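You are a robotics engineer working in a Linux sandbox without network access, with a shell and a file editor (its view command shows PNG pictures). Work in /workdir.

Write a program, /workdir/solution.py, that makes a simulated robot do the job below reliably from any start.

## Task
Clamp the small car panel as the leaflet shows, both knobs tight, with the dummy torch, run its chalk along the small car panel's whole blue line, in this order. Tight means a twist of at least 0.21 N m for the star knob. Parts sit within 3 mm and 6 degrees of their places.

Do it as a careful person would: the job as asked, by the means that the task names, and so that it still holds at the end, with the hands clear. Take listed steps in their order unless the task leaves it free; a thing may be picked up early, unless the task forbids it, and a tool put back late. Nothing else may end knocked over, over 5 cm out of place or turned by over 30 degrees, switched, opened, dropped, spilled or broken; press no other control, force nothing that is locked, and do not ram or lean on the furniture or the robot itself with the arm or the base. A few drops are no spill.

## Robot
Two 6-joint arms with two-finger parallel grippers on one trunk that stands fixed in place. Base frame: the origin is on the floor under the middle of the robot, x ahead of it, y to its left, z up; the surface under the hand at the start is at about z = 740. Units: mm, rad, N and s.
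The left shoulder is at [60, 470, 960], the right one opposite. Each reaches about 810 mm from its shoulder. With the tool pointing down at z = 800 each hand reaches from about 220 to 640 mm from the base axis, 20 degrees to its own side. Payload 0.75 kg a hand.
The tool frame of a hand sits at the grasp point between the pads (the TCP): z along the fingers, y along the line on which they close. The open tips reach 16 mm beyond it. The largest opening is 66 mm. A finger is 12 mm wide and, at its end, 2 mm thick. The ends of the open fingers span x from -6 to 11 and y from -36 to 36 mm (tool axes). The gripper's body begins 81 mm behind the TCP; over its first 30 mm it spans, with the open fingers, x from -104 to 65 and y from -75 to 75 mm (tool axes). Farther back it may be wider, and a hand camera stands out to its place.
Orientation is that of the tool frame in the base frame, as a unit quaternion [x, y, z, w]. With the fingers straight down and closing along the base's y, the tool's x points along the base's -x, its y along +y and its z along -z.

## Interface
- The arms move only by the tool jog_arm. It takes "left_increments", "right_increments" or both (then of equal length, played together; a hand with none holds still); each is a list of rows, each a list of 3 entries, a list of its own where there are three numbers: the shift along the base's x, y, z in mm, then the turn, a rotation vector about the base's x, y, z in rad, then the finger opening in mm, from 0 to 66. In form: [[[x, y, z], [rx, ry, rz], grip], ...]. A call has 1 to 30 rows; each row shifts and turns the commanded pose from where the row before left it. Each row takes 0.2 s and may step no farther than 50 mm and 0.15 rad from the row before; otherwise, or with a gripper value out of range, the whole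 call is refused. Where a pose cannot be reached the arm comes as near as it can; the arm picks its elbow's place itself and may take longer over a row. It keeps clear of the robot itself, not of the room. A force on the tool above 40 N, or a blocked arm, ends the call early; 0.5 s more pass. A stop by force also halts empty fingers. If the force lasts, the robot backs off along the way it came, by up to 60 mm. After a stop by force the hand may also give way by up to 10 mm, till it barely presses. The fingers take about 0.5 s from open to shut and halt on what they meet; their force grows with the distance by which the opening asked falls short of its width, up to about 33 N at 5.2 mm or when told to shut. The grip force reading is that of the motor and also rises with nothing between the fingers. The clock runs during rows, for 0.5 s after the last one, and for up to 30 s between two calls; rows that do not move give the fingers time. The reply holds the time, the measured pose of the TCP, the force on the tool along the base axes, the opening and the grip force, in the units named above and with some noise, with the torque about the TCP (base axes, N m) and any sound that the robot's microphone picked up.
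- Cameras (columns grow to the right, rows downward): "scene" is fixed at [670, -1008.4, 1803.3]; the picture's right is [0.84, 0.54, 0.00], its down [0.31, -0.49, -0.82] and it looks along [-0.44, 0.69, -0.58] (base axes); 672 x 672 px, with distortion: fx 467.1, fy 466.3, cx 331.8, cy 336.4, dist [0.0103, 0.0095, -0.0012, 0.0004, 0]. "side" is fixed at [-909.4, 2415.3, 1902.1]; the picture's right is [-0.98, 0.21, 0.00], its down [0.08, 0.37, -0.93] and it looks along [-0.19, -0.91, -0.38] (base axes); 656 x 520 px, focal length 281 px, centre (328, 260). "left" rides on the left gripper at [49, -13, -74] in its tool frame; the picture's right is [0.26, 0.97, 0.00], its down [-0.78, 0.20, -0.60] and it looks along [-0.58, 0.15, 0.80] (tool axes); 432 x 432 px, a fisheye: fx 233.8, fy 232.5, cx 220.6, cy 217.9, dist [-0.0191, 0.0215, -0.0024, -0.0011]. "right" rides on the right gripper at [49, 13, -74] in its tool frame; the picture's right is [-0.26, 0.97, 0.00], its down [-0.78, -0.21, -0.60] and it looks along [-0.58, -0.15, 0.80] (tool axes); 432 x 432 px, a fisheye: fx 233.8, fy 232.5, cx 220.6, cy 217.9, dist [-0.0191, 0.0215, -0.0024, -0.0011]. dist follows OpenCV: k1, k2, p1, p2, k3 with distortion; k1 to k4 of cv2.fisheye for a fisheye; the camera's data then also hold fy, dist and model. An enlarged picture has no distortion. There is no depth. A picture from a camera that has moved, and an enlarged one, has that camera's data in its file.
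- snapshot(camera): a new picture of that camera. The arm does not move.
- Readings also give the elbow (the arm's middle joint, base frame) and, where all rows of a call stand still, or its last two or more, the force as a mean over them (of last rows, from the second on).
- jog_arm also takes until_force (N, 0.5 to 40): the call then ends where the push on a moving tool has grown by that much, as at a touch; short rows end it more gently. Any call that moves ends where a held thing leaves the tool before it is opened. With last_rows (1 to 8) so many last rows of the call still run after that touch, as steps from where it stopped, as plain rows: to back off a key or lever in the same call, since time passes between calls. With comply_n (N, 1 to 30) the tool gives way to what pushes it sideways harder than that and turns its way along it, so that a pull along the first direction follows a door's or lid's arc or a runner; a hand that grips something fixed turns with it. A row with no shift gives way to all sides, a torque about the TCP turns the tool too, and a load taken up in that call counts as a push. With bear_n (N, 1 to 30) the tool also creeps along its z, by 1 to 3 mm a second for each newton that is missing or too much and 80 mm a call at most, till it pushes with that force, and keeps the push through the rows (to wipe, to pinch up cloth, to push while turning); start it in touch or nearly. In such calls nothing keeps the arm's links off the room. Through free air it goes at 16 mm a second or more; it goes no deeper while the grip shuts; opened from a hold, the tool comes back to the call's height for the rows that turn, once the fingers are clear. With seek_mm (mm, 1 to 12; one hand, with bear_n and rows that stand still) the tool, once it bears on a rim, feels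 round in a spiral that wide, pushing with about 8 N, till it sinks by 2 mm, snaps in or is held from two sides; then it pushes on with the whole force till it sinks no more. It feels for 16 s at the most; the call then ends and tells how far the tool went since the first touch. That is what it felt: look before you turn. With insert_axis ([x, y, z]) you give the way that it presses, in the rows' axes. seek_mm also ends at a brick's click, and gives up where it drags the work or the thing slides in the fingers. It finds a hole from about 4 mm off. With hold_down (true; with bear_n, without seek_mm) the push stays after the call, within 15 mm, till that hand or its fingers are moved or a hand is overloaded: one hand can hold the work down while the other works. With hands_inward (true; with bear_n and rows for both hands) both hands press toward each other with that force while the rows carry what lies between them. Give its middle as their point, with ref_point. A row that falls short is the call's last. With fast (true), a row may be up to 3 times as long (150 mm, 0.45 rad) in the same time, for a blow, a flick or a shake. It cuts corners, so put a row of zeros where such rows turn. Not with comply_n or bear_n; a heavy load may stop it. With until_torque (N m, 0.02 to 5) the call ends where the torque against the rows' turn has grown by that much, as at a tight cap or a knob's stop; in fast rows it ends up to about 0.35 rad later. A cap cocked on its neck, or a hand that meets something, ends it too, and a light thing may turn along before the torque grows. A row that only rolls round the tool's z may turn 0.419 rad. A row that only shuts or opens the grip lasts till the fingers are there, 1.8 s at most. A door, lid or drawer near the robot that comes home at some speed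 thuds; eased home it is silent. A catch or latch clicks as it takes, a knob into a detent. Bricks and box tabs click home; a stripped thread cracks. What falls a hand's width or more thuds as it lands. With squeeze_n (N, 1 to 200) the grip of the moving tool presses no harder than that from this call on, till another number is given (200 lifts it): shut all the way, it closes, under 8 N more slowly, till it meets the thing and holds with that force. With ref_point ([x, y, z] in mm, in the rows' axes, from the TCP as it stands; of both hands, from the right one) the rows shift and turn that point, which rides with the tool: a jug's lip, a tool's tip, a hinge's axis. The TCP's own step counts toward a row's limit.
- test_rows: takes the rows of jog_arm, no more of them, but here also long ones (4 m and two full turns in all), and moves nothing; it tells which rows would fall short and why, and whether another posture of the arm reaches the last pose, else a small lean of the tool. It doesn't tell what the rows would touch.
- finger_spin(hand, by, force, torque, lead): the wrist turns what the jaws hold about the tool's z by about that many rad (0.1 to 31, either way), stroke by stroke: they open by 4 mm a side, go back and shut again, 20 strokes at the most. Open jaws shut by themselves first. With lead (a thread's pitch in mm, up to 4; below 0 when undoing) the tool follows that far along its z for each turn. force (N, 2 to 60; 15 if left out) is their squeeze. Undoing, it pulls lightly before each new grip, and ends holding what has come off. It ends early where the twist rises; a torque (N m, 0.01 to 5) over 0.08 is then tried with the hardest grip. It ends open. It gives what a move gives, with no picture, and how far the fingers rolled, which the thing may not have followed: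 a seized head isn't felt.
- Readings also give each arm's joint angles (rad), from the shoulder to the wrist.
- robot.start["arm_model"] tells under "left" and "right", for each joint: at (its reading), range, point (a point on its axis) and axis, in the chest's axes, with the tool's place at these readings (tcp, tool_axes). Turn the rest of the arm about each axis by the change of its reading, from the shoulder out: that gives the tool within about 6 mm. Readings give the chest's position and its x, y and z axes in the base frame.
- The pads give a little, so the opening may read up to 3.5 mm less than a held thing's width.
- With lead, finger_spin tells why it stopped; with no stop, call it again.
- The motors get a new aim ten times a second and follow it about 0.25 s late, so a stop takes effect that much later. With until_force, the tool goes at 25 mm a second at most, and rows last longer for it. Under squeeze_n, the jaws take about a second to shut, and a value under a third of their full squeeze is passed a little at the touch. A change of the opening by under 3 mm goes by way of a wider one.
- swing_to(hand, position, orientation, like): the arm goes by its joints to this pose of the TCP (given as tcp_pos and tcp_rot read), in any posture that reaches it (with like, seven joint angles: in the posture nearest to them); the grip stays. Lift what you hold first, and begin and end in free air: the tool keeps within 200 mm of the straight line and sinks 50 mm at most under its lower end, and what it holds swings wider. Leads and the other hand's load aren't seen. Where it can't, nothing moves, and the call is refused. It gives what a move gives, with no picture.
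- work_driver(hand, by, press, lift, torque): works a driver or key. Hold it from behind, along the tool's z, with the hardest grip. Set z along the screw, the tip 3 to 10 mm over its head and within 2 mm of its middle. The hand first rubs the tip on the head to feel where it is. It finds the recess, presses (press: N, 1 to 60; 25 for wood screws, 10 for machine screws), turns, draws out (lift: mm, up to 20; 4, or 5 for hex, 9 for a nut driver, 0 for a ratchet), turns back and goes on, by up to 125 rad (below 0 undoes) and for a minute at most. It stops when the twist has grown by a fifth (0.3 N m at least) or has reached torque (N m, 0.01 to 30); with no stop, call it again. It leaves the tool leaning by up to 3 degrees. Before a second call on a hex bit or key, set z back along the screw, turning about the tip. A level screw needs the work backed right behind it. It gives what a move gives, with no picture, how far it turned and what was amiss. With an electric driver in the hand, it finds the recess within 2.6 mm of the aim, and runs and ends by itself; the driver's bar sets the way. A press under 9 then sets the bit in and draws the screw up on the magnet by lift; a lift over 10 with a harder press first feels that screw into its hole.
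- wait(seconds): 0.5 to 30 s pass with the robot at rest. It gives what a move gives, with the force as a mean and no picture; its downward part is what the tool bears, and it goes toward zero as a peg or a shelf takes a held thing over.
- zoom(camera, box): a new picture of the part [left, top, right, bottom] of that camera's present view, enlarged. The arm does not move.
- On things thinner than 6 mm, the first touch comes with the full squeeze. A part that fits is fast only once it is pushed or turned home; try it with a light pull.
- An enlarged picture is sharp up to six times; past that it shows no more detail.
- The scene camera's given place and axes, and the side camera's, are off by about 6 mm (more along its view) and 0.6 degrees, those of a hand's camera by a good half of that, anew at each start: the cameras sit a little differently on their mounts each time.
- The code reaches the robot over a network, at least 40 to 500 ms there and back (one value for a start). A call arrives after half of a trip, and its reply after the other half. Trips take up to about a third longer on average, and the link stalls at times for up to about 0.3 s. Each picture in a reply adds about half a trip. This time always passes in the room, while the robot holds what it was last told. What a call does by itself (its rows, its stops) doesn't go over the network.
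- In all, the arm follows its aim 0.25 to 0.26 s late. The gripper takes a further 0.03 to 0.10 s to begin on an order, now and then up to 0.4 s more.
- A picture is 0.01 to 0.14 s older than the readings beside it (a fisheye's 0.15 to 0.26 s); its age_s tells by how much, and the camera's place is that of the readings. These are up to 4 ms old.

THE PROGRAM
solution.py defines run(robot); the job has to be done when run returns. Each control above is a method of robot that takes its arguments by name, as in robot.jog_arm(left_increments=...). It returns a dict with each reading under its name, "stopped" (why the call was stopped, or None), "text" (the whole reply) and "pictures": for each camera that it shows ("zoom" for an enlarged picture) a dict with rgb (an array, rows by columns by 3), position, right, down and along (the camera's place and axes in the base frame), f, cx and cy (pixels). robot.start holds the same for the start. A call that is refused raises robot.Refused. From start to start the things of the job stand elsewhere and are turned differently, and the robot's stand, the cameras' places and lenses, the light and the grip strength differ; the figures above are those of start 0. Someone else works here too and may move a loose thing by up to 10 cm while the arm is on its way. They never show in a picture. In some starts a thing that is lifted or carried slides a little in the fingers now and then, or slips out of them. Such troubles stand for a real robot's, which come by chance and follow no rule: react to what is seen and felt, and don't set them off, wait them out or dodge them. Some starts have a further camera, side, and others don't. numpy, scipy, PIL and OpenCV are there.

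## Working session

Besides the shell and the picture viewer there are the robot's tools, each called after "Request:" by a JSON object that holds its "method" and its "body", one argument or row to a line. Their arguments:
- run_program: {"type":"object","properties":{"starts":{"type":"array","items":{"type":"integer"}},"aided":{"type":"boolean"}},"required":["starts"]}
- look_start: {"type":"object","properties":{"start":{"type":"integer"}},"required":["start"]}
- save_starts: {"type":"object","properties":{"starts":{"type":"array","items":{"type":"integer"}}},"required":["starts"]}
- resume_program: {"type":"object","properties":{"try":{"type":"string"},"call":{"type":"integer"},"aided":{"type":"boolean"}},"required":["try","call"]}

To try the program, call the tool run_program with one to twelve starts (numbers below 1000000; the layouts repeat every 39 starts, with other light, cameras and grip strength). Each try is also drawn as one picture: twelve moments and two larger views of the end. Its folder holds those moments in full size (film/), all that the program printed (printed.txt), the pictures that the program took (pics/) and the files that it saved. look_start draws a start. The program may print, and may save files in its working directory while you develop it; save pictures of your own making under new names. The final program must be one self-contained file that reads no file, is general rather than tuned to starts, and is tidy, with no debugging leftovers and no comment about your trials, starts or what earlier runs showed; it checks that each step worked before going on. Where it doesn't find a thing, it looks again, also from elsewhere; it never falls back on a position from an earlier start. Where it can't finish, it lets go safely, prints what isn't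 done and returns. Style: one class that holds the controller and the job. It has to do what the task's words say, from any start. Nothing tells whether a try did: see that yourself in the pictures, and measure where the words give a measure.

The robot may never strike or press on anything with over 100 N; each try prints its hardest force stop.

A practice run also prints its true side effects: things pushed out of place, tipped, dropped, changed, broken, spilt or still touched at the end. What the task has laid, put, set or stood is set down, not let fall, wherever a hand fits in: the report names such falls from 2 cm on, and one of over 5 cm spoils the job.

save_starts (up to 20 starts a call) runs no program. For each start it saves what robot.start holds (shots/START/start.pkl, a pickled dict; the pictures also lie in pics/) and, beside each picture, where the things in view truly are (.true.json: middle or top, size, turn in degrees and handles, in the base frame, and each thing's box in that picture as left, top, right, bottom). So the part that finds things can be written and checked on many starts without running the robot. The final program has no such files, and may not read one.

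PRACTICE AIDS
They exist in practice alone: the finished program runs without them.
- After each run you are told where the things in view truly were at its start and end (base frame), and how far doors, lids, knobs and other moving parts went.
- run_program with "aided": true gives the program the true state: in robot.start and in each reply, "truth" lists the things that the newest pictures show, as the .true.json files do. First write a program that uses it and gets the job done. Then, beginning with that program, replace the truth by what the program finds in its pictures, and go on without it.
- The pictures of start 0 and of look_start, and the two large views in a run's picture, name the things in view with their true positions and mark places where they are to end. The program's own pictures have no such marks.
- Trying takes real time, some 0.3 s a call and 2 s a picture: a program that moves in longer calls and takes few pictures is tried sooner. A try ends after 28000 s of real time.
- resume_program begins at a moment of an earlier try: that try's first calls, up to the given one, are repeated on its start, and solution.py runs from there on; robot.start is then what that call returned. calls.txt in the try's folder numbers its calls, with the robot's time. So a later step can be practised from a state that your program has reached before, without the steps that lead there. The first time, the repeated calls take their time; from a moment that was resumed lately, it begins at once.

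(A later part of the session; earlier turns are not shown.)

View /workdir/tmp/a.png

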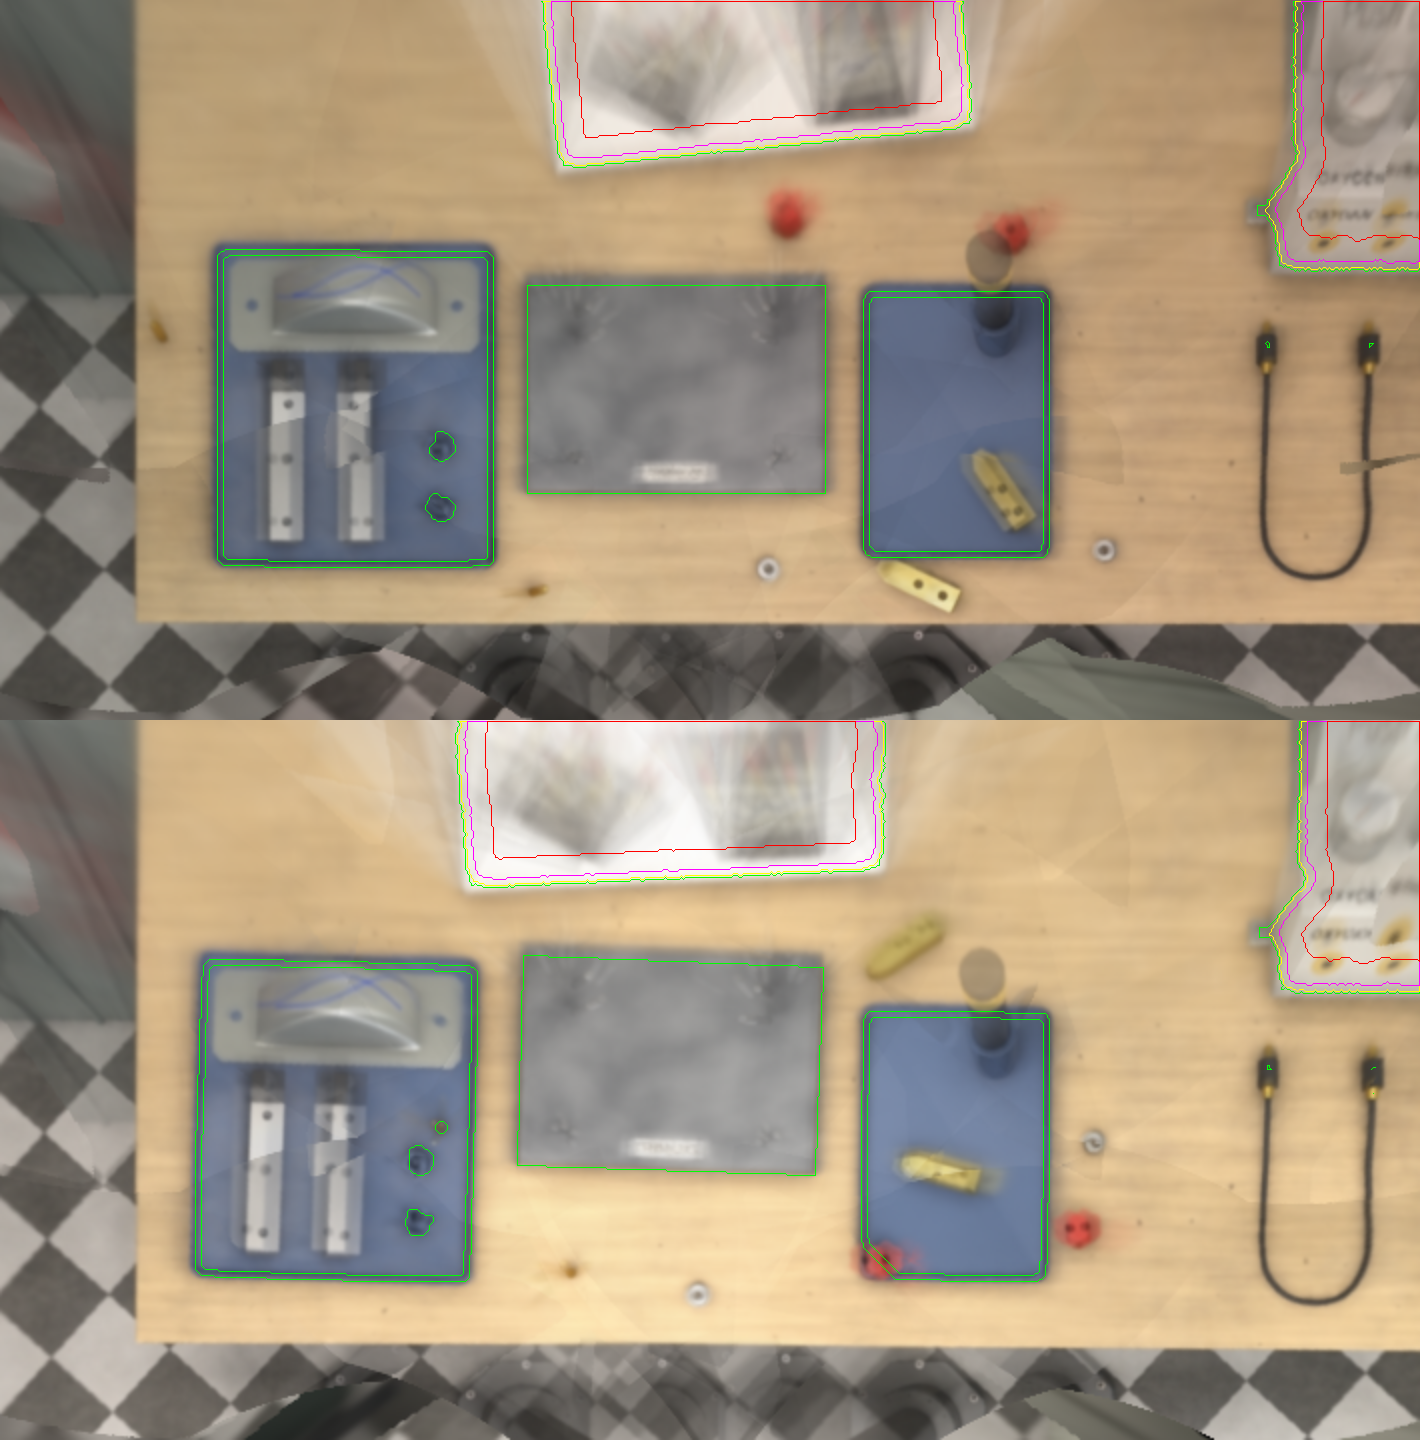

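```bash
cd /workdir && wc -l src/* && cat build.sh && cat src/1_geom.py src/2_shapes.py
```

```text
  206 src/1_geom.py
  264 src/2_shapes.py
  163 src/3_vision.py
  126 src/4_maps.py
  129 src/5_motion.py
   83 src/6_calib.py
  147 src/7_find.py
  111 src/8_plan.py
  379 src/90_hands.py
   78 src/92_knob.py
   97 src/93_chalk.py
   39 src/94_work.py
 1822 total
cd /workdir; cat src/[0-9]*.py > dev/job.py
"""Clamp the small car panel in the trim jig, then chalk its blue line.

Lengths are in mm and angles in rad. A pose is a 4 x 4 matrix; most helpers also take stacks of poses.
"""
from types import SimpleNamespace as Bag

import cv2
import numpy as np
from scipy.optimize import least_squares
from scipy.spatial import ConvexHull
from scipy.spatial.transform import Rotation

X, Y, Z = range(3)
norm = np.linalg.norm
inv = np.linalg.inv


# ---------------------------------------------------------------- poses

def shift(x=0.0, y=0.0, z=0.0):
    point = np.stack(np.broadcast_arrays(x, y, z), -1)
    pose = np.tile(np.eye(4), point.shape[:-1] + (1, 1))
    pose[..., :3, 3] = point
    return pose


def turn(axis, angle):
    pose = np.tile(np.eye(4), np.shape(angle) + (1, 1))
    i, j = (axis + 1) % 3, (axis + 2) % 3
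    pose[..., i, i] = pose[..., j, j] = np.cos(angle)
    pose[..., j, i] = np.sin(angle)
    pose[..., i, j] = -np.sin(angle)
    return pose


def twist(six):
    """The pose of a shift and a rotation vector."""
    pose = shift(*six[:3])
    pose[:3, :3] = Rotation.from_rotvec(six[3:]).as_matrix()
    return pose


def untwist(pose):
    return np.r_[pose[:3, 3], Rotation.from_matrix(pose[:3, :3]).as_rotvec()]


def gap(start, end):
    """The shift and the turn, in base axes, that lead from one pose to another."""
    return np.r_[end[:3, 3] - start[:3, 3], untwist(end @ inv(start))[3:]]


def nudged(pose, six):
    """The pose after a shift and a turn about its own origin, both in base axes."""
    return shift(*pose[:3, 3]) @ twist(six) @ shift(*-pose[:3, 3]) @ pose


def apply(pose, points):
    points = np.asarray(points, float)
    origin = pose[..., :3, 3] if points.ndim == 1 else pose[..., None, :3, 3]
    return points @ np.swapaxes(pose[..., :3, :3], -1, -2) + origin


def heading(pose):
    return np.arctan2(pose[..., 1, 0], pose[..., 0, 0])


def lean(pose):
    return np.arccos(np.clip(pose[..., 2, 2], -1, 1))


def upright(pose):
    return shift(*pose[:3, 3]) @ turn(Z, heading(pose))


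def spread(slide, swing, frame=np.eye(4)):
    """The covariance of a pose that may slide along and swing about the axes of a frame."""
    axes = frame[:3, :3]
    lever = np.block([[axes, np.cross(frame[:3, 3], axes.T).T], [np.zeros((3, 3)), axes]])
    return lever @ np.diag(np.r_[np.ones(3) * slide, np.ones(3) * swing] ** 2) @ lever.T


def grid(*axes):
    return [values.ravel() for values in np.meshgrid(*axes, indexing='ij')]


def around(count):
    return np.arange(count) * 2 * np.pi / count


# ---------------------------------------------------------------- arms

UPPER_ARM, FOREARM, HAND = 305.85, 300.0, 199.7
PINCH = shift(3.4, 0, 14.5)  # where the fingertips meet, in the tool frame
OPEN, REACH = 66.0, 593.0
BEAM = np.array([112, -125])  # x and z, from a shoulder, of the top front edge of the beam that bears the arms
SAGGED = np.array([0, 1, 1, 0, 0, 0])  # the sense in which the joints go when an arm sinks
FLAWS = [0.018, 0.012, 0.012, 0.04, 0.04, 0.045, 0.02, 0.04]  # usual sizes of what joint_error takes


def forward(arm, joints):
    """The tool pose for waist, shoulder, elbow, forearm roll, wrist pitch and wrist roll."""
    q = np.moveaxis(joints, -1, 0)
    return (shift(*arm.shoulder) @ turn(Z, q[0]) @ turn(Y, q[1]) @ shift(z=UPPER_ARM) @ turn(Y, q[2])
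            @ shift(z=FOREARM) @ turn(Z, q[3]) @ turn(Y, q[4]) @ turn(Z, q[5]) @ shift(z=HAND))


def wrist(arm, tool):
    return apply(tool, [0, 0, -HAND]) - arm.shoulder


def inverse(arm, tool):
    """The joints for a tool pose; beyond its reach the arm points straight at it."""
    x, y, z = np.moveaxis(wrist(arm, tool), -1, 0)
    bend = np.arccos(np.clip((x * x + y * y + z * z - UPPER_ARM ** 2 - FOREARM ** 2) / (2 * UPPER_ARM * FOREARM), -1, 1))
    waist = np.arctan2(y, x)
    dip = np.arctan2(np.hypot(x, y), z) - np.arctan2(FOREARM * np.sin(bend), UPPER_ARM + FOREARM * np.cos(bend))
    rest = turn(Y, -dip - bend) @ turn(Z, -waist) @ tool
    return np.stack([waist, dip, bend, np.arctan2(rest[..., 1, 2], rest[..., 0, 2]), lean(rest),
                     np.arctan2(rest[..., 2, 1], -rest[..., 2, 0])], -1)


def levers(joints):
    """How far the wrist stands out from the shoulder and from the elbow, in metres."""
    outer = FOREARM * np.sin(joints[..., 1] + joints[..., 2]) / 1000
    return UPPER_ARM * np.sin(joints[..., 1]) / 1000 + outer, outer


def joint_error(flaws, joints):
    """True minus read joints: six offsets, and the give of shoulder and elbow under their load."""
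    error = flaws[..., :6] + 0 * joints
    error[..., 1:3] += flaws[..., 6:] * np.stack(levers(joints), -1)
    return error


def true_tool(arm, read, flaws):
    joints = inverse(arm, read)
    return forward(arm, joints + joint_error(flaws, joints))


def motor_joints(arm, tool):
    """The joint readings at which the tool truly has this pose."""
    joints = inverse(arm, tool)
    return joints - joint_error(arm.flaws, joints)


def lead(joints, sense, load):
    """How far each motor's aim must lie ahead of a joint that moves in this sense, for weight and friction."""
    inner, outer = levers(joints)
    weight = np.array([0, (0.045 + load / 265) * inner, 0.0105 + load / 130 * outer, 0, 0.003, 0])
    friction = np.array([0.004, 0.002 + 0.026 * inner, 0.002 + 0.028 * outer, 0, 0, 0])
    return friction * sense - weight


def facing(arm, point, tilt, side=0.0, roll=0.0):
    """A tool pose at a point with the fingers down, tilted away from the shoulder."""
    waist = np.arctan2(point[1] - arm.shoulder[1], point[0] - arm.shoulder[0])
    return shift(*point) @ turn(Z, waist) @ turn(Y, np.pi - tilt) @ turn(X, side) @ turn(Z, roll)


def strain(arm, tool):
    """How awkward tool poses are for an arm; infinite where it cannot work."""
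    q = np.abs(np.moveaxis(inverse(arm, tool), -1, 0))
    place = wrist(arm, tool)
    total = 2 * np.maximum((norm(place, axis=-1) - 565) / (REACH - 565), 0) ** 2
    for value, easy, limit in ((norm(place, axis=-1), 540, REACH), (-norm(place[..., :2], axis=-1), -230, -150),
                               (q[1], 1.3, 1.39), (q[3], 1.0, 2.2), (-q[4], -0.5, -0.2), (q[4], 1.5, 2.0),
                               (q[5], 2.3, 2.9)):
        excess = np.maximum(value - easy, 0) / (limit - easy)
        total = total + np.where(excess < 1, excess ** 2, np.inf)
    return total


def within_reach(arm, tool, limit=REACH):
    place = wrist(arm, tool)
    return shift(*place * min(limit / norm(place) - 1, 0)) @ tool


def tipped(arm, tools, point, limit=REACH - 2, most=0.2):
    """Tool poses, tipped about one of their points, by an angle at most, till the wrist is within a limit."""
    pivot, place = apply(tools, point), wrist(arm, tools)
    reach = norm(place, axis=-1, keepdims=True)
    axis = np.cross(place, arm.shoulder - pivot) / reach
    gain = norm(axis, axis=-1, keepdims=True)
    swing = np.clip((reach - limit) / gain, 0, most) * axis / gain
    result = tools.copy()
    result[..., :3, :3] = Rotation.from_rotvec(swing).as_matrix() @ tools[..., :3, :3]
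    result[..., :3, 3] += pivot - apply(result, point)
    return result


def hand_balls(opening):
    """Balls (x, y, z, radius) in the tool frame that cover a hand, with a margin round its body."""
    balls = [(50, 0, -92, 30), (-60, 0, -114, 32), (-86, 0, -114, 31), (0, 0, -150, 50), (0, 0, -200, 55)]
    balls += [(x, y, -102, 30) for x in (-12, 12) for y in (-55, -20, 20, 55)]
    for xs, y, z, radius in (((-4, 3.4, 9), 1, 15, 1.2), ((-3, 9), 3, 7, 3), ((-4, 9), 5.5, -3, 5),
                             ((-7, 10), 9, -17, 8), ((-8, 14), 14, -42, 14), ((-10, 16), 22, -65, 22)):
        balls += [(x, side * (opening / 2 + y), z, radius) for x in xs for side in (-1, 1)]
    return np.array(balls)


def forearm_points(arm, tools):
    joints = inverse(arm, tools)
    joints[..., 3:] = 0
    return apply(forward(arm, joints), [[0, 0, -HAND - back] for back in (60, 120, 180)])


# ---------------------------------------------------------------- shapes
# A shape has edges that show in a picture, cones whose outline shows, and convex solids that hide and block.

def circle(x, y, radius, count):
    return np.c_[x + radius * np.cos(around(count)), y + radius * np.sin(around(count))]


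def box(x0, x1, y0, y1):
    return np.array([[x0, y0], [x1, y0], [x1, y1], [x0, y1]], float)


def level(outline, z):
    return np.c_[outline, np.full(len(outline), z)]


def edge(points, step=1.0):
    pieces = []
        marks = np.linspace(a, b, max(round(norm(np.subtract(a, b)) / step), 1) + 1)
        pieces += [('edge', piece) for piece in zip(marks, marks[1:])]
    return pieces


def rim(outline, z, step=1.0):
    return edge(level(np.vstack([outline, outline[:1]]), z), step)


def ring(x, y, z, radius):
    count = int(12 + 4 * radius)
    return rim(circle(x, y, radius / np.cos(np.pi / count), count), z, 5)


def solid(*layers):
    return [('solid', np.vstack(layers))]


def cone(x, y, z0, z1, r0, r1):
    return [('cone', (x, y, z0, z1, r0, r1))] + solid(level(circle(x, y, r0, 14), z0), level(circle(x, y, r1, 14), z1))


def prism(outline, z0, z1, step=1.0):
    uprights = [piece for x, y in outline for piece in edge([(x, y, z0), (x, y, z1)], step)]
    return rim(outline, z0, step) + rim(outline, z1, step) + uprights + solid(level(outline, z0), level(outline, z1))


def shape(pieces):
    edges, cones, solids = ([data for kind, data in pieces if kind == wanted] for wanted in ('edge', 'cone', 'solid'))
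    corners = np.vstack(solids)
    middle = (corners.min(0) + corners.max(0)) / 2
    return Bag(edges=np.reshape(edges, (-1, 2, 3)), cones=cones, hulls=solids, corners=corners, middle=middle,
               radius=norm(corners - middle, axis=1).max(),
               solids=[np.unique(ConvexHull(points).equations.round(5), axis=0) for points in solids])


def finger_shape(opening):
    pieces = []
    for side in (-1, 1):
        def placed(points):
            return (np.array(points) + [0, opening / 2, 0]) * [1, side, 1]
        tip = placed([[-12.3, 2.9, -15], [-1.6, 0, 16.1], [8.3, 0, 16.1], [8.3, 1.7, 16.1], [14.75, 14.9, -15],
                      [14.75, 2.9, -15], [-1.6, 1.7, 16.1], [-12.3, 14.9, -15]])
        waist = placed(level(box(-19, 21.5, 4.5, 23), -40))
        pieces += edge(tip[:5], 1.5) + solid(tip) + solid(tip[tip[:, 2] < 0], waist)
        pieces += solid(waist, placed(level(box(-23, 30, 5, 26), -48)), placed(level(box(-23, 29, 5, 26), -62)),
                        placed(level(box(-23, 23, 5, 26), -90)))
    return shape(pieces)


PLATE, RAIL_X, DOWEL_Y, PIN_Y, STUD_Y, POST_Y, STUD_TOP = 15.0, 102.0, -74.8, -15.0, 47.2, 73.2, 72.8
DOME_TOP, CHALK_RADIUS, HOLDER = 52.4, 3.0, 55.0


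def jig_shape():
    pieces = prism(box(-149.5, 149.5, -104.6, 104.6), 0, PLATE, 3) + rim(box(-35.25, 35.25, -95.4, -78.7), PLATE, 2)
    for x in (-RAIL_X, RAIL_X):
        for y, top, taper, tip in ((DOWEL_Y, 27, 3, 1.8), (POST_Y, 48, 3, 1.8), (STUD_Y, STUD_TOP, 0.9, 3.05)):
            pieces += cone(x, y, PLATE, top - taper, 3.95, 3.95)
            pieces += ring(x, y, PLATE, 3.95) + ring(x, y, top - taper, 3.95) + ring(x, y, top, tip)
        pieces += ring(x, STUD_Y, 53.3, 3.95)
    return shape(pieces)


def rail_shape():
    heel = box(-15, 15, 59.5, 89)
    return shape(prism(box(-15, 15, -89, 89), 0, 20, 2) + rim(heel, 22, 2) + solid(level(heel, 20), level(heel, 22))
                 + ring(0, -74, 20, 4.7) + ring(0, -14.3, 20, 5.6) + ring(0, 48, 20, 4.7) + ring(0, 74, 22, 4.7))


def pin(x, foot, top, radius):
    """What shows of a pin above a rim of some radius."""
    return (cone(x, 0, foot, top - 8, 5, 5) + cone(x, 0, top - 8, top, 5, 2) + ring(x, 0, foot, radius)
            + ring(x, 0, top, 2))


def blue_line(count, middle):
    """Points along the panel's blue line, given the pose of its middle, and the dome's normal at each."""
    x = np.linspace(-66.2, 66.2, count)
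    normals = np.c_[72.6 * x / 70 ** 2, 0 * x, 1 + 0 * x] @ middle[:3, :3].T
    points = np.c_[x, 11 * np.sin(np.pi * x / 66.2), -36.3 * (x / 70) ** 2]
    return apply(middle, points), normals / norm(normals, axis=1)[:, None]


def dome(top):
    """The panel's dome and its blue line, with the middle of that at a height."""
    line, normals = blue_line(70, shift(z=top))
    across = np.cross(np.gradient(line, axis=0), normals)
    across *= 2 / norm(across, axis=1)[:, None]
    x, y = grid(np.linspace(-82, 82, 11), [-27, 27])
    return edge(line + across, 9) + edge(line - across, 9) + solid(np.c_[x, y, top - 2.4 - 48 * (x / 82) ** 2])


def panel_shape():
    half = np.array([[-115, -45], [115, -45], [124, -36], [124, 36]])
    flange = np.vstack([half, -half])
    return shape(rim(flange, 2, 2) + rim(box(-82.15, 82.15, -28, 28), 2, 3) + ring(-RAIL_X, 0, 2, 5.9)
                 + ring(RAIL_X, 0, 2, 5.9) + solid(level(flange, 0), level(flange, 2)) + dome(DOME_TOP))


def strap_shape():
    outline = np.array([[-4.9, -41.5], [4.9, -41.5], [12, -28.6], [12, 41.5], [-12, 41.5], [-12, -28.6]])
    return shape(prism(outline, 0, 12, 1.5) + ring(0, 1.6, 12, 4.7) + ring(0, 27.6, 12, 4.7))


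def collar_shape():
    return shape(cone(0, 0, 0, 7.3, 11, 11) + ring(0, 0, 0, 11) + ring(0, 0, 7.3, 11) + ring(0, 0, 8, 10.3)
                 + ring(0, 0, 8, 5.2))


def knob_shape():
    star = circle(0, 0, 15.7 + 1.28 * np.cos(6 * around(96)), 96)
    pieces = rim(star, 9.1, 5) + rim(star, 22.7, 5) + ring(0, 0, 22.7, 4.5)
    pieces += cone(0, 0, 0, 9.1, 9, 9) + ring(0, 0, 0, 9) + ring(0, 0, 0, 4.5) + ring(0, 0, 9, 9)
    for outline in [circle(0, 0, 14.35, 12)] + [star[np.r_[-4:5:2, 44:53:2] + 16 * lobe] for lobe in range(3)]:
        pieces += solid(level(outline, 9.1), level(outline, 22.7))
    return shape(pieces)


def torch_shape():
    cones = ((0, 2.8, 0.8, 2.9), (2.8, 12.5, 2.9, 2.9), (12.5, 40.6, 3.9, 12.4), (40.6, 128.5, 12.4, 12.4))
    rings = ((0, 0.8), (2.8, 2.9), (12.5, 3.9), (50.5, 12.4), (112.1, 12.4), (122, 12.4), (128.5, 12.4), (130, 11))
    return shape(sum([cone(0, 0, *sizes) for sizes in cones] + [ring(0, 0, *sizes) for sizes in rings], []))


SHAPES = dict(jig=jig_shape(), rail=rail_shape(), pin=shape(pin(0, 0, 36, 5)), panel=panel_shape(), strap=strap_shape(),
              collar=collar_shape(), knob=knob_shape(), torch=torch_shape(), holder=shape(cone(0, 0, 0, HOLDER, 20, 20)))


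# ---------------------------------------------------------------- parts

def table(columns, **rows):
    return {kind: Bag(**dict(zip(columns.split(), row))) for kind, row in rows.items()}


def stance(colour, size, height, period=2 * np.pi, rest=np.eye(4), better=0):
    """A way for a part to rest.

    It has the colour, size and height of the patch that shows from above, the turn that leaves it the same, its pose
    on the ground, and the number of the better stance into which one hold can bring it.
    """
    return Bag(colour=colour, size=size, height=height, period=period, rest=rest, better=better)


def lying(height, middle, angle=np.pi / 2):
    return shift(-middle, 0, height) @ turn(Y, angle)


# The first stance of a part is the upright one.
PARTS = table('count stances',
              panel=(1, [stance('grey', (248, 90), 3, np.pi)]),
              torch=(1, [stance('dark', (20, 20), 128, 0), stance('dark', (80, 24), 13, rest=lying(12.4, 90))]),
              rail=(2, [stance('grey', (32, 178), 13)]),
              strap=(2, [stance('yellow', (24, 80), 8)]),
              knob=(2, [stance('red', (32, 32), 17, np.pi / 3), stance('red', (30, 30), 17, rest=lying(6.9, 12, 0.88)),
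                        stance('red', (16, 32), 17, rest=lying(16.6, 16)),
                        stance('red', (32, 32), 9, np.pi / 3, lying(23, 0, np.pi), better=2)]),
              pin=(2, [stance('gold', (16, 16), 17, 0), stance('gold', (36, 12), 5, rest=lying(5, 17))]),
              collar=(2, [stance('grey', (20, 20), 6, 0)]))
FLAT_TOPS = dict(rail=20, panel=2, strap=12)

# How each part is held: the width between the fingertips, where they may meet, their headings, how far out of square
# they may come at it, how many turns of the part hold alike, the axis about which it is taken not to turn in the
# fingers, and its weight (N).
ACROSS = [np.pi / 2, -np.pi / 2]
HOLDS = table('width points yaws slant spins steady weight',
              panel=(56, [(x, 0, 24) for x in (0, -20, 20, -35, 35)], [0], 0.2, 2, [], 1.5),
              torch=(25, [(0, 0, 105)], [0], 0, 24, [Z], 0.7),
              rail=(30, [(0, y, 12) for y in (5, -20, 30, -40, 45, -55, 60)], ACROSS, 0.3, 1, [Y], 2.7),
              strap=(24, [(0, y, 7) for y in (3, -18, 18, 33)], ACROSS, 0.3, 1, [Y], 0.6),
              knob=(32, [(0, 0, 16)], [0], 0, 24, [], 0.2),
              pin=(10, [(0, 0, 24)], [0], 0, 24, [Z], 0.2),
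              collar=(22, [(0, 0, 5), (0, 0, 7)], [0], 0, 24, [Z], 0.2))

# What guides a part into its seat, each with its origin in the middle of its top.
STUD = shape(cone(0, 0, -12, -0.9, 3.95, 3.95) + ring(0, 0, -0.9, 3.95) + ring(0, 0, 0, 3.05))
SOCKET = shape(ring(0, 0, 0, 5.6) + solid(level(box(-9, 9, -9, 9), -1), level(box(-9, 9, -9, 9), 0)))
PINS = shape([piece for x in (-RAIL_X, RAIL_X)
              for piece in pin(x, -16, 0, 5.3) + rim(box(x - 15, x + 15, -74.8, 73.7), -16, 6)])
PIN_HEAD = shape(pin(0, 20, 36, 5.3))
LINE = shape(dome(0))

# Where each part sits on the jig (on its +x side), its guide, how far that stands above the seat, the height from
# which the part slides home by itself, how far it may be tipped, and the y of the hole that takes the guide.
SEATS = table('place guide entry slide tip hole',
              rail=((RAIL_X, -0.8, PLATE), STUD, STUD_TOP - PLATE, 6, 0.04, 48),
              pin=((RAIL_X, PIN_Y, PLATE), SOCKET, 20, 10, 0.05, 0),
              panel=((0, PIN_Y, 35), PINS, 16, 5, 0.17, 0),
              strap=((RAIL_X, 45.6, 37), STUD, STUD_TOP - 37, 6, 0.06, 1.6),
              collar=((RAIL_X, STUD_Y, 49), STUD, STUD_TOP - 49, 11, 0.1, 0),
              knob=((RAIL_X, STUD_Y, 64.5), STUD, STUD_TOP - 64.5, 3.5, 0.03, 0),
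              torch=(None, None, HOLDER, 12, 0, 0))
RELAY_COST = 2.5
PECKS = [(1.4, 0), (-1.4, 0), (0.7, 1.2), (-0.7, -1.2), (0.7, -1.2), (-0.7, 1.2), (2.8, 0), (-2.8, 0), (0, 0), (4.2, 0)]
WIGGLE = np.outer([1, 1, 0, -1, -1, 0], [0, 4, 0]).tolist() + np.outer([1, 1, 0, -1, -1, 0], [1.5, 0, 0]).tolist()
COLLAR_TOP, KNOB_GRIP, KNOB_GAPE, PITCH = 57.0, 15.0, 54.0, 1.25
TIGHT = 0.21  # N m


def is_tight(twists):
    """Whether a knob has resisted with well over the twist asked, or with safely more for several steps."""
    return max(twists, default=0) > 1.6 * TIGHT or sum(twist > 1.2 * TIGHT for twist in twists) > 3


def grips(kind, slanting):
    """The tool poses, in a part's frame, that can take it, and the cost of each.

    Those of the first row are square to the part. With the others it swings square as the fingers shut.
    """
    hold = HOLDS[kind]
    slants = hold.slant * np.array([0, -0.5, 0.5, -1, 1] if slanting and hold.slant else [0])
    skew, side = np.array(grid(slants, slants))[..., None]
    index, yaw, tilt = grid(range(len(hold.points)), hold.yaws, around(80))
    points = np.array(hold.points)[index]
    poses = shift(*points.T) @ turn(Z, yaw + skew) @ turn(X, side) @ turn(Y, np.pi - tilt)
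    return poses @ inv(PINCH), (norm(points - points[0], axis=1) / 25) ** 2 + (side / 0.12) ** 2 + (skew / 0.12) ** 2


def spins(kind):
    return turn(Z, around(HOLDS[kind].spins))


def lobes(kind):
    """The turns about its axis that make a round part look different."""
    return turn(Z, around(36)[:6 if kind == 'knob' else 1])


def gape(kind):
    """The opening with which the fingers go round a part."""
    return min(OPEN, HOLDS[kind].width + 12)


def settled(thing):
    """A loose thing's pose, put level unless it plainly leans."""
    rest = PARTS[thing.kind].stances[thing.stance].rest
    place = thing.pose @ inv(rest)
    return thing.pose if lean(place) > 0.06 else upright(place) @ rest


def looseness(thing, slide, rock):
    """The covariance of a loose thing that may slide, and whose ends may rise or sink, by so many mm."""
    form, way = SHAPES[thing.kind], PARTS[thing.kind].stances[thing.stance]
    swing = [*np.divide(way.size[::-1], max(way.size)) * rock / form.radius, 0.1 if way.period else 0.001]
    return spread(slide, swing, shift(*form.middle) @ inv(way.rest)) + spread(0, [0, 0, 0.1 * (thing.kind == 'knob')])
```

```bash
cd /workdir && cat src/5_motion.py src/8_plan.py
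```

```text
class Job:
    """Drives the robot through the job. A step that cannot be done raises RuntimeError."""

    def __init__(self, robot):
        self.robot = robot
        self.readings = dict(robot.start)
        self.arms = [self.new_arm('left', 1), self.new_arm('right', -1)]
        self.table = 740.0
        self.jig = self.room = self.clue = None
        self.things, self.failures = [], []

    def new_arm(self, name, side):
        start = self.robot.start
        camera = start['pictures'][name]
        mount = shift(*camera['position'])
        mount[:3, :3] = Rotation.from_matrix(np.column_stack([camera[k] for k in ('right', 'down', 'along')])).as_matrix()
        arm = Bag(name=name, side=side, shoulder=np.add(start['chest position'], start['arm_model'][name]['point'][1]),
                  flaws=np.zeros(8), sense=np.zeros(6), bias=np.zeros(3), grip=OPEN, held=None, in_hand=None,
                  taken=None, parked=False, jolted=False)
        arm.command = self.read_tool(arm)
        arm.mount = inv(arm.command) @ mount
        return arm

    # ------------------------------------------------------------ readings

    def reading(self, arm, name):
        return np.array(self.readings[f'{arm.name}_{name}'])

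    def read_tool(self, arm):
        pose = shift(*self.reading(arm, 'tcp_pos'))
        pose[:3, :3] = Rotation.from_quat(self.reading(arm, 'tcp_rot')).as_matrix()
        return pose

    def tool(self, arm):
        return true_tool(arm, self.read_tool(arm), arm.flaws)

    def picture(self, arm, box=None):
        """A picture from a hand's camera, or an enlarged part of it."""
        if box is None:
            data = self.robot.snapshot(camera=arm.name)['pictures'][arm.name]
        else:
            data = self.robot.zoom(camera=arm.name, box=[int(value) for value in box])['pictures']['zoom']
        picture = Bag(image=cv2.GaussianBlur(np.float32(data['rgb']), (0, 0), 0.8), grain=None, hues=None, arm=arm,
                      focal=np.array([data['f'], data.get('fy', data['f'])]),
                      centre=np.array([data['cx'], data['cy']]) - 0.5,
                      fisheye=[*data['dist'][::-1], 1] if data.get('model') == 'fisheye' else None,
                      read=self.read_tool(arm), opening=float(self.reading(arm, 'width')))
        if box is None:
            arm.sample = picture
        return self.register(picture)

    @staticmethod
    def register(picture):
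        """Work out where a picture was taken from, by what is known of its arm."""
        tool = true_tool(picture.arm, picture.read, picture.arm.flaws)
        picture.pose = tool @ picture.arm.mount
        picture.screens = [(finger_shape(picture.opening), tool)]
        return picture

    def close_up(self, wide, point, radius):
        """An enlarged picture of what lies within a radius of a point."""
        size = np.array(wide.image.shape[1::-1])
        half = np.clip(radius * wide.focal[0] / norm(point - wide.pose[:3, 3]), 36, 120)
        middle = np.clip(project(wide, point), half, size - half)
        return self.picture(wide.arm, [*(middle - half), *(middle + half)])

    # ------------------------------------------------------------ moving

    def send(self, arm, commands, rests=0):
        """Jog through commanded poses. Gives the reason if the robot stopped early."""
        rows, last, trouble = [], arm.command, None
        for command in commands:
            step = gap(last, command)
            count = int(max(norm(step[:3]) / 48, norm(step[3:]) / 0.145)) + 1
            rows += [step / count] * count
            last = command
        rows += [np.zeros(6)] * rests
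        while rows and not trouble:
            batch, rows = np.round(rows[:30], 6), rows[30:]
            increments = [[row[:3], row[3:], float(arm.grip)] for row in batch.tolist()]
            reply = self.robot.jog_arm(**{f'{arm.name}_increments': increments})
            self.readings.update(reply)
            trouble = reply['stopped'] or next((line for line in reply['text'].splitlines() if 'out of reach' in line), None)
            for row in batch:
                arm.command = nudged(arm.command, row)
        if trouble:
            self.trace('TROUBLE', trouble)  #DBG
            joints = inverse(arm, self.read_tool(arm))
            arm.command = forward(arm, joints + lead(joints, SAGGED if reply['stopped'] else arm.sense, self.load(arm)))
            arm.jolted = True
        self.mind_load(arm)
        return trouble

    @staticmethod
    def load(arm):
        return 0 if arm.held is None else HOLDS[arm.held.kind].weight

    def follow(self, arm, route, pace=35.0, rests=0):
        """Go through joint readings, at so many mm a row, aiming ahead by what the joints will trail."""
        here = inverse(arm, self.read_tool(arm))
        commands = []
        for goal in route:
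            change = goal - here
            marks = forward(arm, np.linspace(here, goal, 4))
            steps = np.array([gap(a, b) for a, b in zip(marks, marks[1:])])
            count = int(max(norm(steps[:, :3], axis=1).sum(), 280 * norm(steps[:, 3:], axis=1).sum()) / pace) + 1
            for joints in np.linspace(here, goal, count + 1)[1:]:
                arm.sense = np.clip(arm.sense + change / count / 0.003, -1, 1)
                commands.append(forward(arm, joints + lead(joints, arm.sense, self.load(arm))))
            here = goal
        return self.send(arm, commands, rests)

    def pause(self):
        self.readings.update(self.robot.wait(seconds=0.5))

    def set_grip(self, arm, opening):
        arm.grip = opening
        self.send(arm, [], rests=2)

    def rest_pose(self, arm):
        return facing(arm, arm.shoulder + [230, 0, 70], 0)

    def swing(self, arm, pose):
        """Go to a pose by the robot's own planner, after which the commanded pose is known exactly."""
        self.readings.update(self.robot.swing_to(hand=arm.name, position=pose[:3, 3].tolist(),
                                                 orientation=Rotation.from_matrix(pose[:3, :3]).as_quat().tolist()))
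        arm.jolted = bool(self.readings['stopped'])
        arm.command = self.read_tool(arm) if arm.jolted else pose

    # ------------------------------------------------------------ planning

    @staticmethod
    def hand(arm):
        """Balls that cover a hand and what it holds."""
        if arm.held is None:
            return hand_balls(arm.grip)
        form = SHAPES[arm.held.kind]
        points = apply(arm.in_hand, np.vstack([form.edges[::10, 0], form.corners[::3]]))
        return np.vstack([hand_balls(HOLDS[arm.held.kind].width), np.c_[points, np.zeros(len(points))]])

    def gaps(self, arm, tools, balls, floor, ignored=None):
        """For tool poses, the least gap between the arm and each known solid, the beam, and what rises above a floor."""
        points = np.concatenate([apply(tools, balls[:, :3]), forearm_points(arm, tools)], -2)
        radii = np.r_[balls[:, 3], 45, 45, 45]
        gaps = [(distance_to(form, pose, points) - radii).min(-1) for form, pose in self.solids(ignored)]
        levels = self.table + TERRACES
        terrace = np.hypot(self.room[cell_of(points)], np.maximum(points[..., 2:] - levels, 0)) - radii[:, None]
        terrace = np.where(levels > np.reshape(floor, (-1, 1)) + 2.5, terrace.min(-2), 99)
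        beam = norm(np.maximum((points - arm.shoulder)[..., ::2] - BEAM, 0), axis=-1) - radii
        return np.array(gaps + [beam.min(-1), terrace.min(-1)])

    def effort(self, arm, thing, poses, holds, rise, tip=0.0):
        """The cost of holding a thing at each pose in each way, tipped so far if need be, and of rising from there."""
        tools = poses[..., None, :, :] @ holds
        floor = np.broadcast_to(self.ground[cell_of(poses[..., :2, 3])][..., None], tools.shape[:-2])
        balls = hand_balls(gape(thing.kind))
        cost = np.where(tools[..., Z, Z] < -0.42, (tools[..., Z, X] + 0.3) ** 2 + 4 * tools[..., Z, Y] ** 2, np.inf)
        for tool in self.failures:
            cost += 3.0 * (norm((tools - tool) * [1, 1, 1, 0.02], axis=(-1, -2)) < 0.6)
        fine = np.isfinite(cost)
        if tip:
            eased = tipped(arm, tools[fine], PINCH[:3, 3], most=tip)
            cost[fine] += 2 * (lean(inv(tools[fine]) @ eased) / tip) ** 2
            tools[fine] = eased
        cost[fine] += (strain(arm, tools[fine]) + strain(arm, shift(z=rise) @ tools[fine])) / 2
        fine = np.isfinite(cost)
        lowest = (apply(tools[fine], balls[:, :3])[..., Z] - balls[:, 3]).min(-1) - floor[fine]
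        gaps = np.min([self.gaps(arm, shift(z=z) @ tools[fine], balls, floor[fine], thing) for z in (0, 20)], 0)
        cost[fine] += np.where(gaps < -5, np.inf, (np.maximum(5 - gaps, 0) / 3) ** 2).sum(0)
        cost[fine] += np.where(lowest < -1.5, np.inf, 2 * np.maximum(1 - lowest, 0))
        return cost

    def plan(self, thing, targets, slanting):
        """Choose the arm, the hold and the goal for a thing: a target, or a free place from which one can be reached."""
        ways, extra = grips(thing.kind, slanting)
        holds, ways = ways[0], spins(thing.kind)[:, None, None] @ ways
        takes = np.array([self.effort(arm, thing, settled(thing), ways.reshape(-1, 4, 4), 30) for arm in self.arms])
        takes = (takes.reshape(2, -1, *extra.shape) + extra).reshape(2, -1, len(holds))
        seat = SEATS[thing.kind]
        gives = 2 * np.array([self.effort(arm, thing, targets, holds, seat.entry + 12, seat.tip) for arm in self.arms])
        totals, goals = takes.min(1)[:, None] + gives, targets
        for number in {thing.stance, PARTS[thing.kind].stances[thing.stance].better}:
            if totals.min() <= takes.min() + gives.min() + RELAY_COST:
                break
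            stops = self.free_places(thing, number)
            rests = np.full((2, *stops.shape[:2], len(holds)), np.inf)
            for side, arm in enumerate(self.arms):
                some = np.union1d(np.argsort(takes[side].min(0))[:30], np.argsort(gives[side].min(0) + extra[0])[:30])
                rests[side][..., some] = self.effort(arm, thing, stops, holds[some], 30)
            onward = (rests.min(2) + gives.min(1)[:, None] + extra[0]).min((0, 2))
            relayed = takes.min(1)[:, None, None] + rests + onward[:, None, None] + RELAY_COST
            totals = np.concatenate([totals, relayed.reshape(2, -1, len(holds))], 1)
            goals = np.concatenate([goals, stops.reshape(-1, 4, 4)])
        side, goal, hold = np.unravel_index(totals.argmin(), totals.shape)
        spin, way = np.unravel_index(takes[side, :, hold].argmin(), ways.shape[:2])
        return Bag(cost=totals.min(), thing=thing, arm=self.arms[side], take=ways[spin, way, hold], hold=ways[spin, 0, hold],
                   goal=goals[goal] @ holds[hold] @ inv(ways[spin, 0, hold]), direct=goal < len(targets))

    def free_places(self, thing, number):
        """Flat, clear places between the arms for a thing in a stance; for each, the poses that hold alike."""
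        way = PARTS[thing.kind].stances[number]
        studs = [(Bag(corners=corners), self.jig) for corners in SHAPES['jig'].hulls[1:]]
        steps = cv2.morphologyEx(self.heights, cv2.MORPH_GRADIENT, np.ones((3, 3))) > 0
        space = depth(grown(self.bench, -25) & ~steps & ~self.built_up
                      & ~self.footprints(self.solids(thing)[1:] + studs, 4))
        turns = spins(thing.kind)[::12 if abs(way.rest[Z, Z]) < 0.9 else HOLDS[thing.kind].spins // 13 + 1]
        x, y, yaw = grid(np.arange(280, 600, 14), np.arange(-400, 400, 14), around(18)[:max(18 // len(turns), 1)])
        places = shift(x, y, self.ground[cell_of(np.c_[x, y])]) @ turn(Z, yaw)
        half = np.abs(apply(way.rest, SHAPES[thing.kind].corners)).max(0)
        area = np.column_stack(grid(*(np.linspace(-side, side, int(side / 7) + 2) for side in half[:2]), [0]))
        margin = space[cell_of(apply(places, area))].min(1)
        order = [index for index in np.argsort(-margin) if margin[index] > 10]
        zones = np.c_[x // 70, y // 70, yaw][order]
        return places[order][np.unique(zones, axis=0, return_index=True)[1], None] @ way.rest @ turns

    def route(self, arm, goal):
        """Joint readings that lead to a pose, as low as may be, over whatever stands between."""
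        if self.room is None:
            return [motor_joints(arm, goal)]
        start = self.tool(arm)
        balls = self.hand(arm)
        options = []
        for inward, height in zip(*grid((0, 100, 200), np.arange(30, 330, 25))):
            corners = [shift(z=max(self.table + height - pose[Z, 3], least)) @ pose
                       for pose, least in ((start, 0), (goal, 12))]
            corners = [within_reach(arm, pose, max(min(norm(wrist(arm, pose)), REACH + 3) - inward, 260)) for pose in corners]
            joints = inverse(arm, np.array([start, *corners, goal]))
            marks = np.concatenate([forward(arm, np.linspace(a, b, count))
                                    for a, b, count in zip(joints, joints[1:], (10, 50, 10))])
            gaps = self.gaps(arm, marks, balls, self.table - 5).min(0)
            travelled = np.r_[0, norm(np.diff(apply(marks, balls[:, :3])[..., :2], axis=0), axis=2).max(1).cumsum()]
            wanted = np.minimum(gaps[0] - 2 + 0.2 * travelled, gaps[-1] - 2 + 0.2 * (travelled[-1] - travelled))
            lack = max((np.minimum(wanted, 25) - gaps).max(), 0)
            options.append((lack + 0.02 * (height + inward), [*corners, goal]))
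            if lack == 0:
                break
        best = min(options, key=lambda option: option[0])
        self.trace('route', round(best[0], 1), len(options), *[p[:3, 3].round() for p in best[1]])  #DBG
        return [motor_joints(arm, pose) for pose in best[1]]
```

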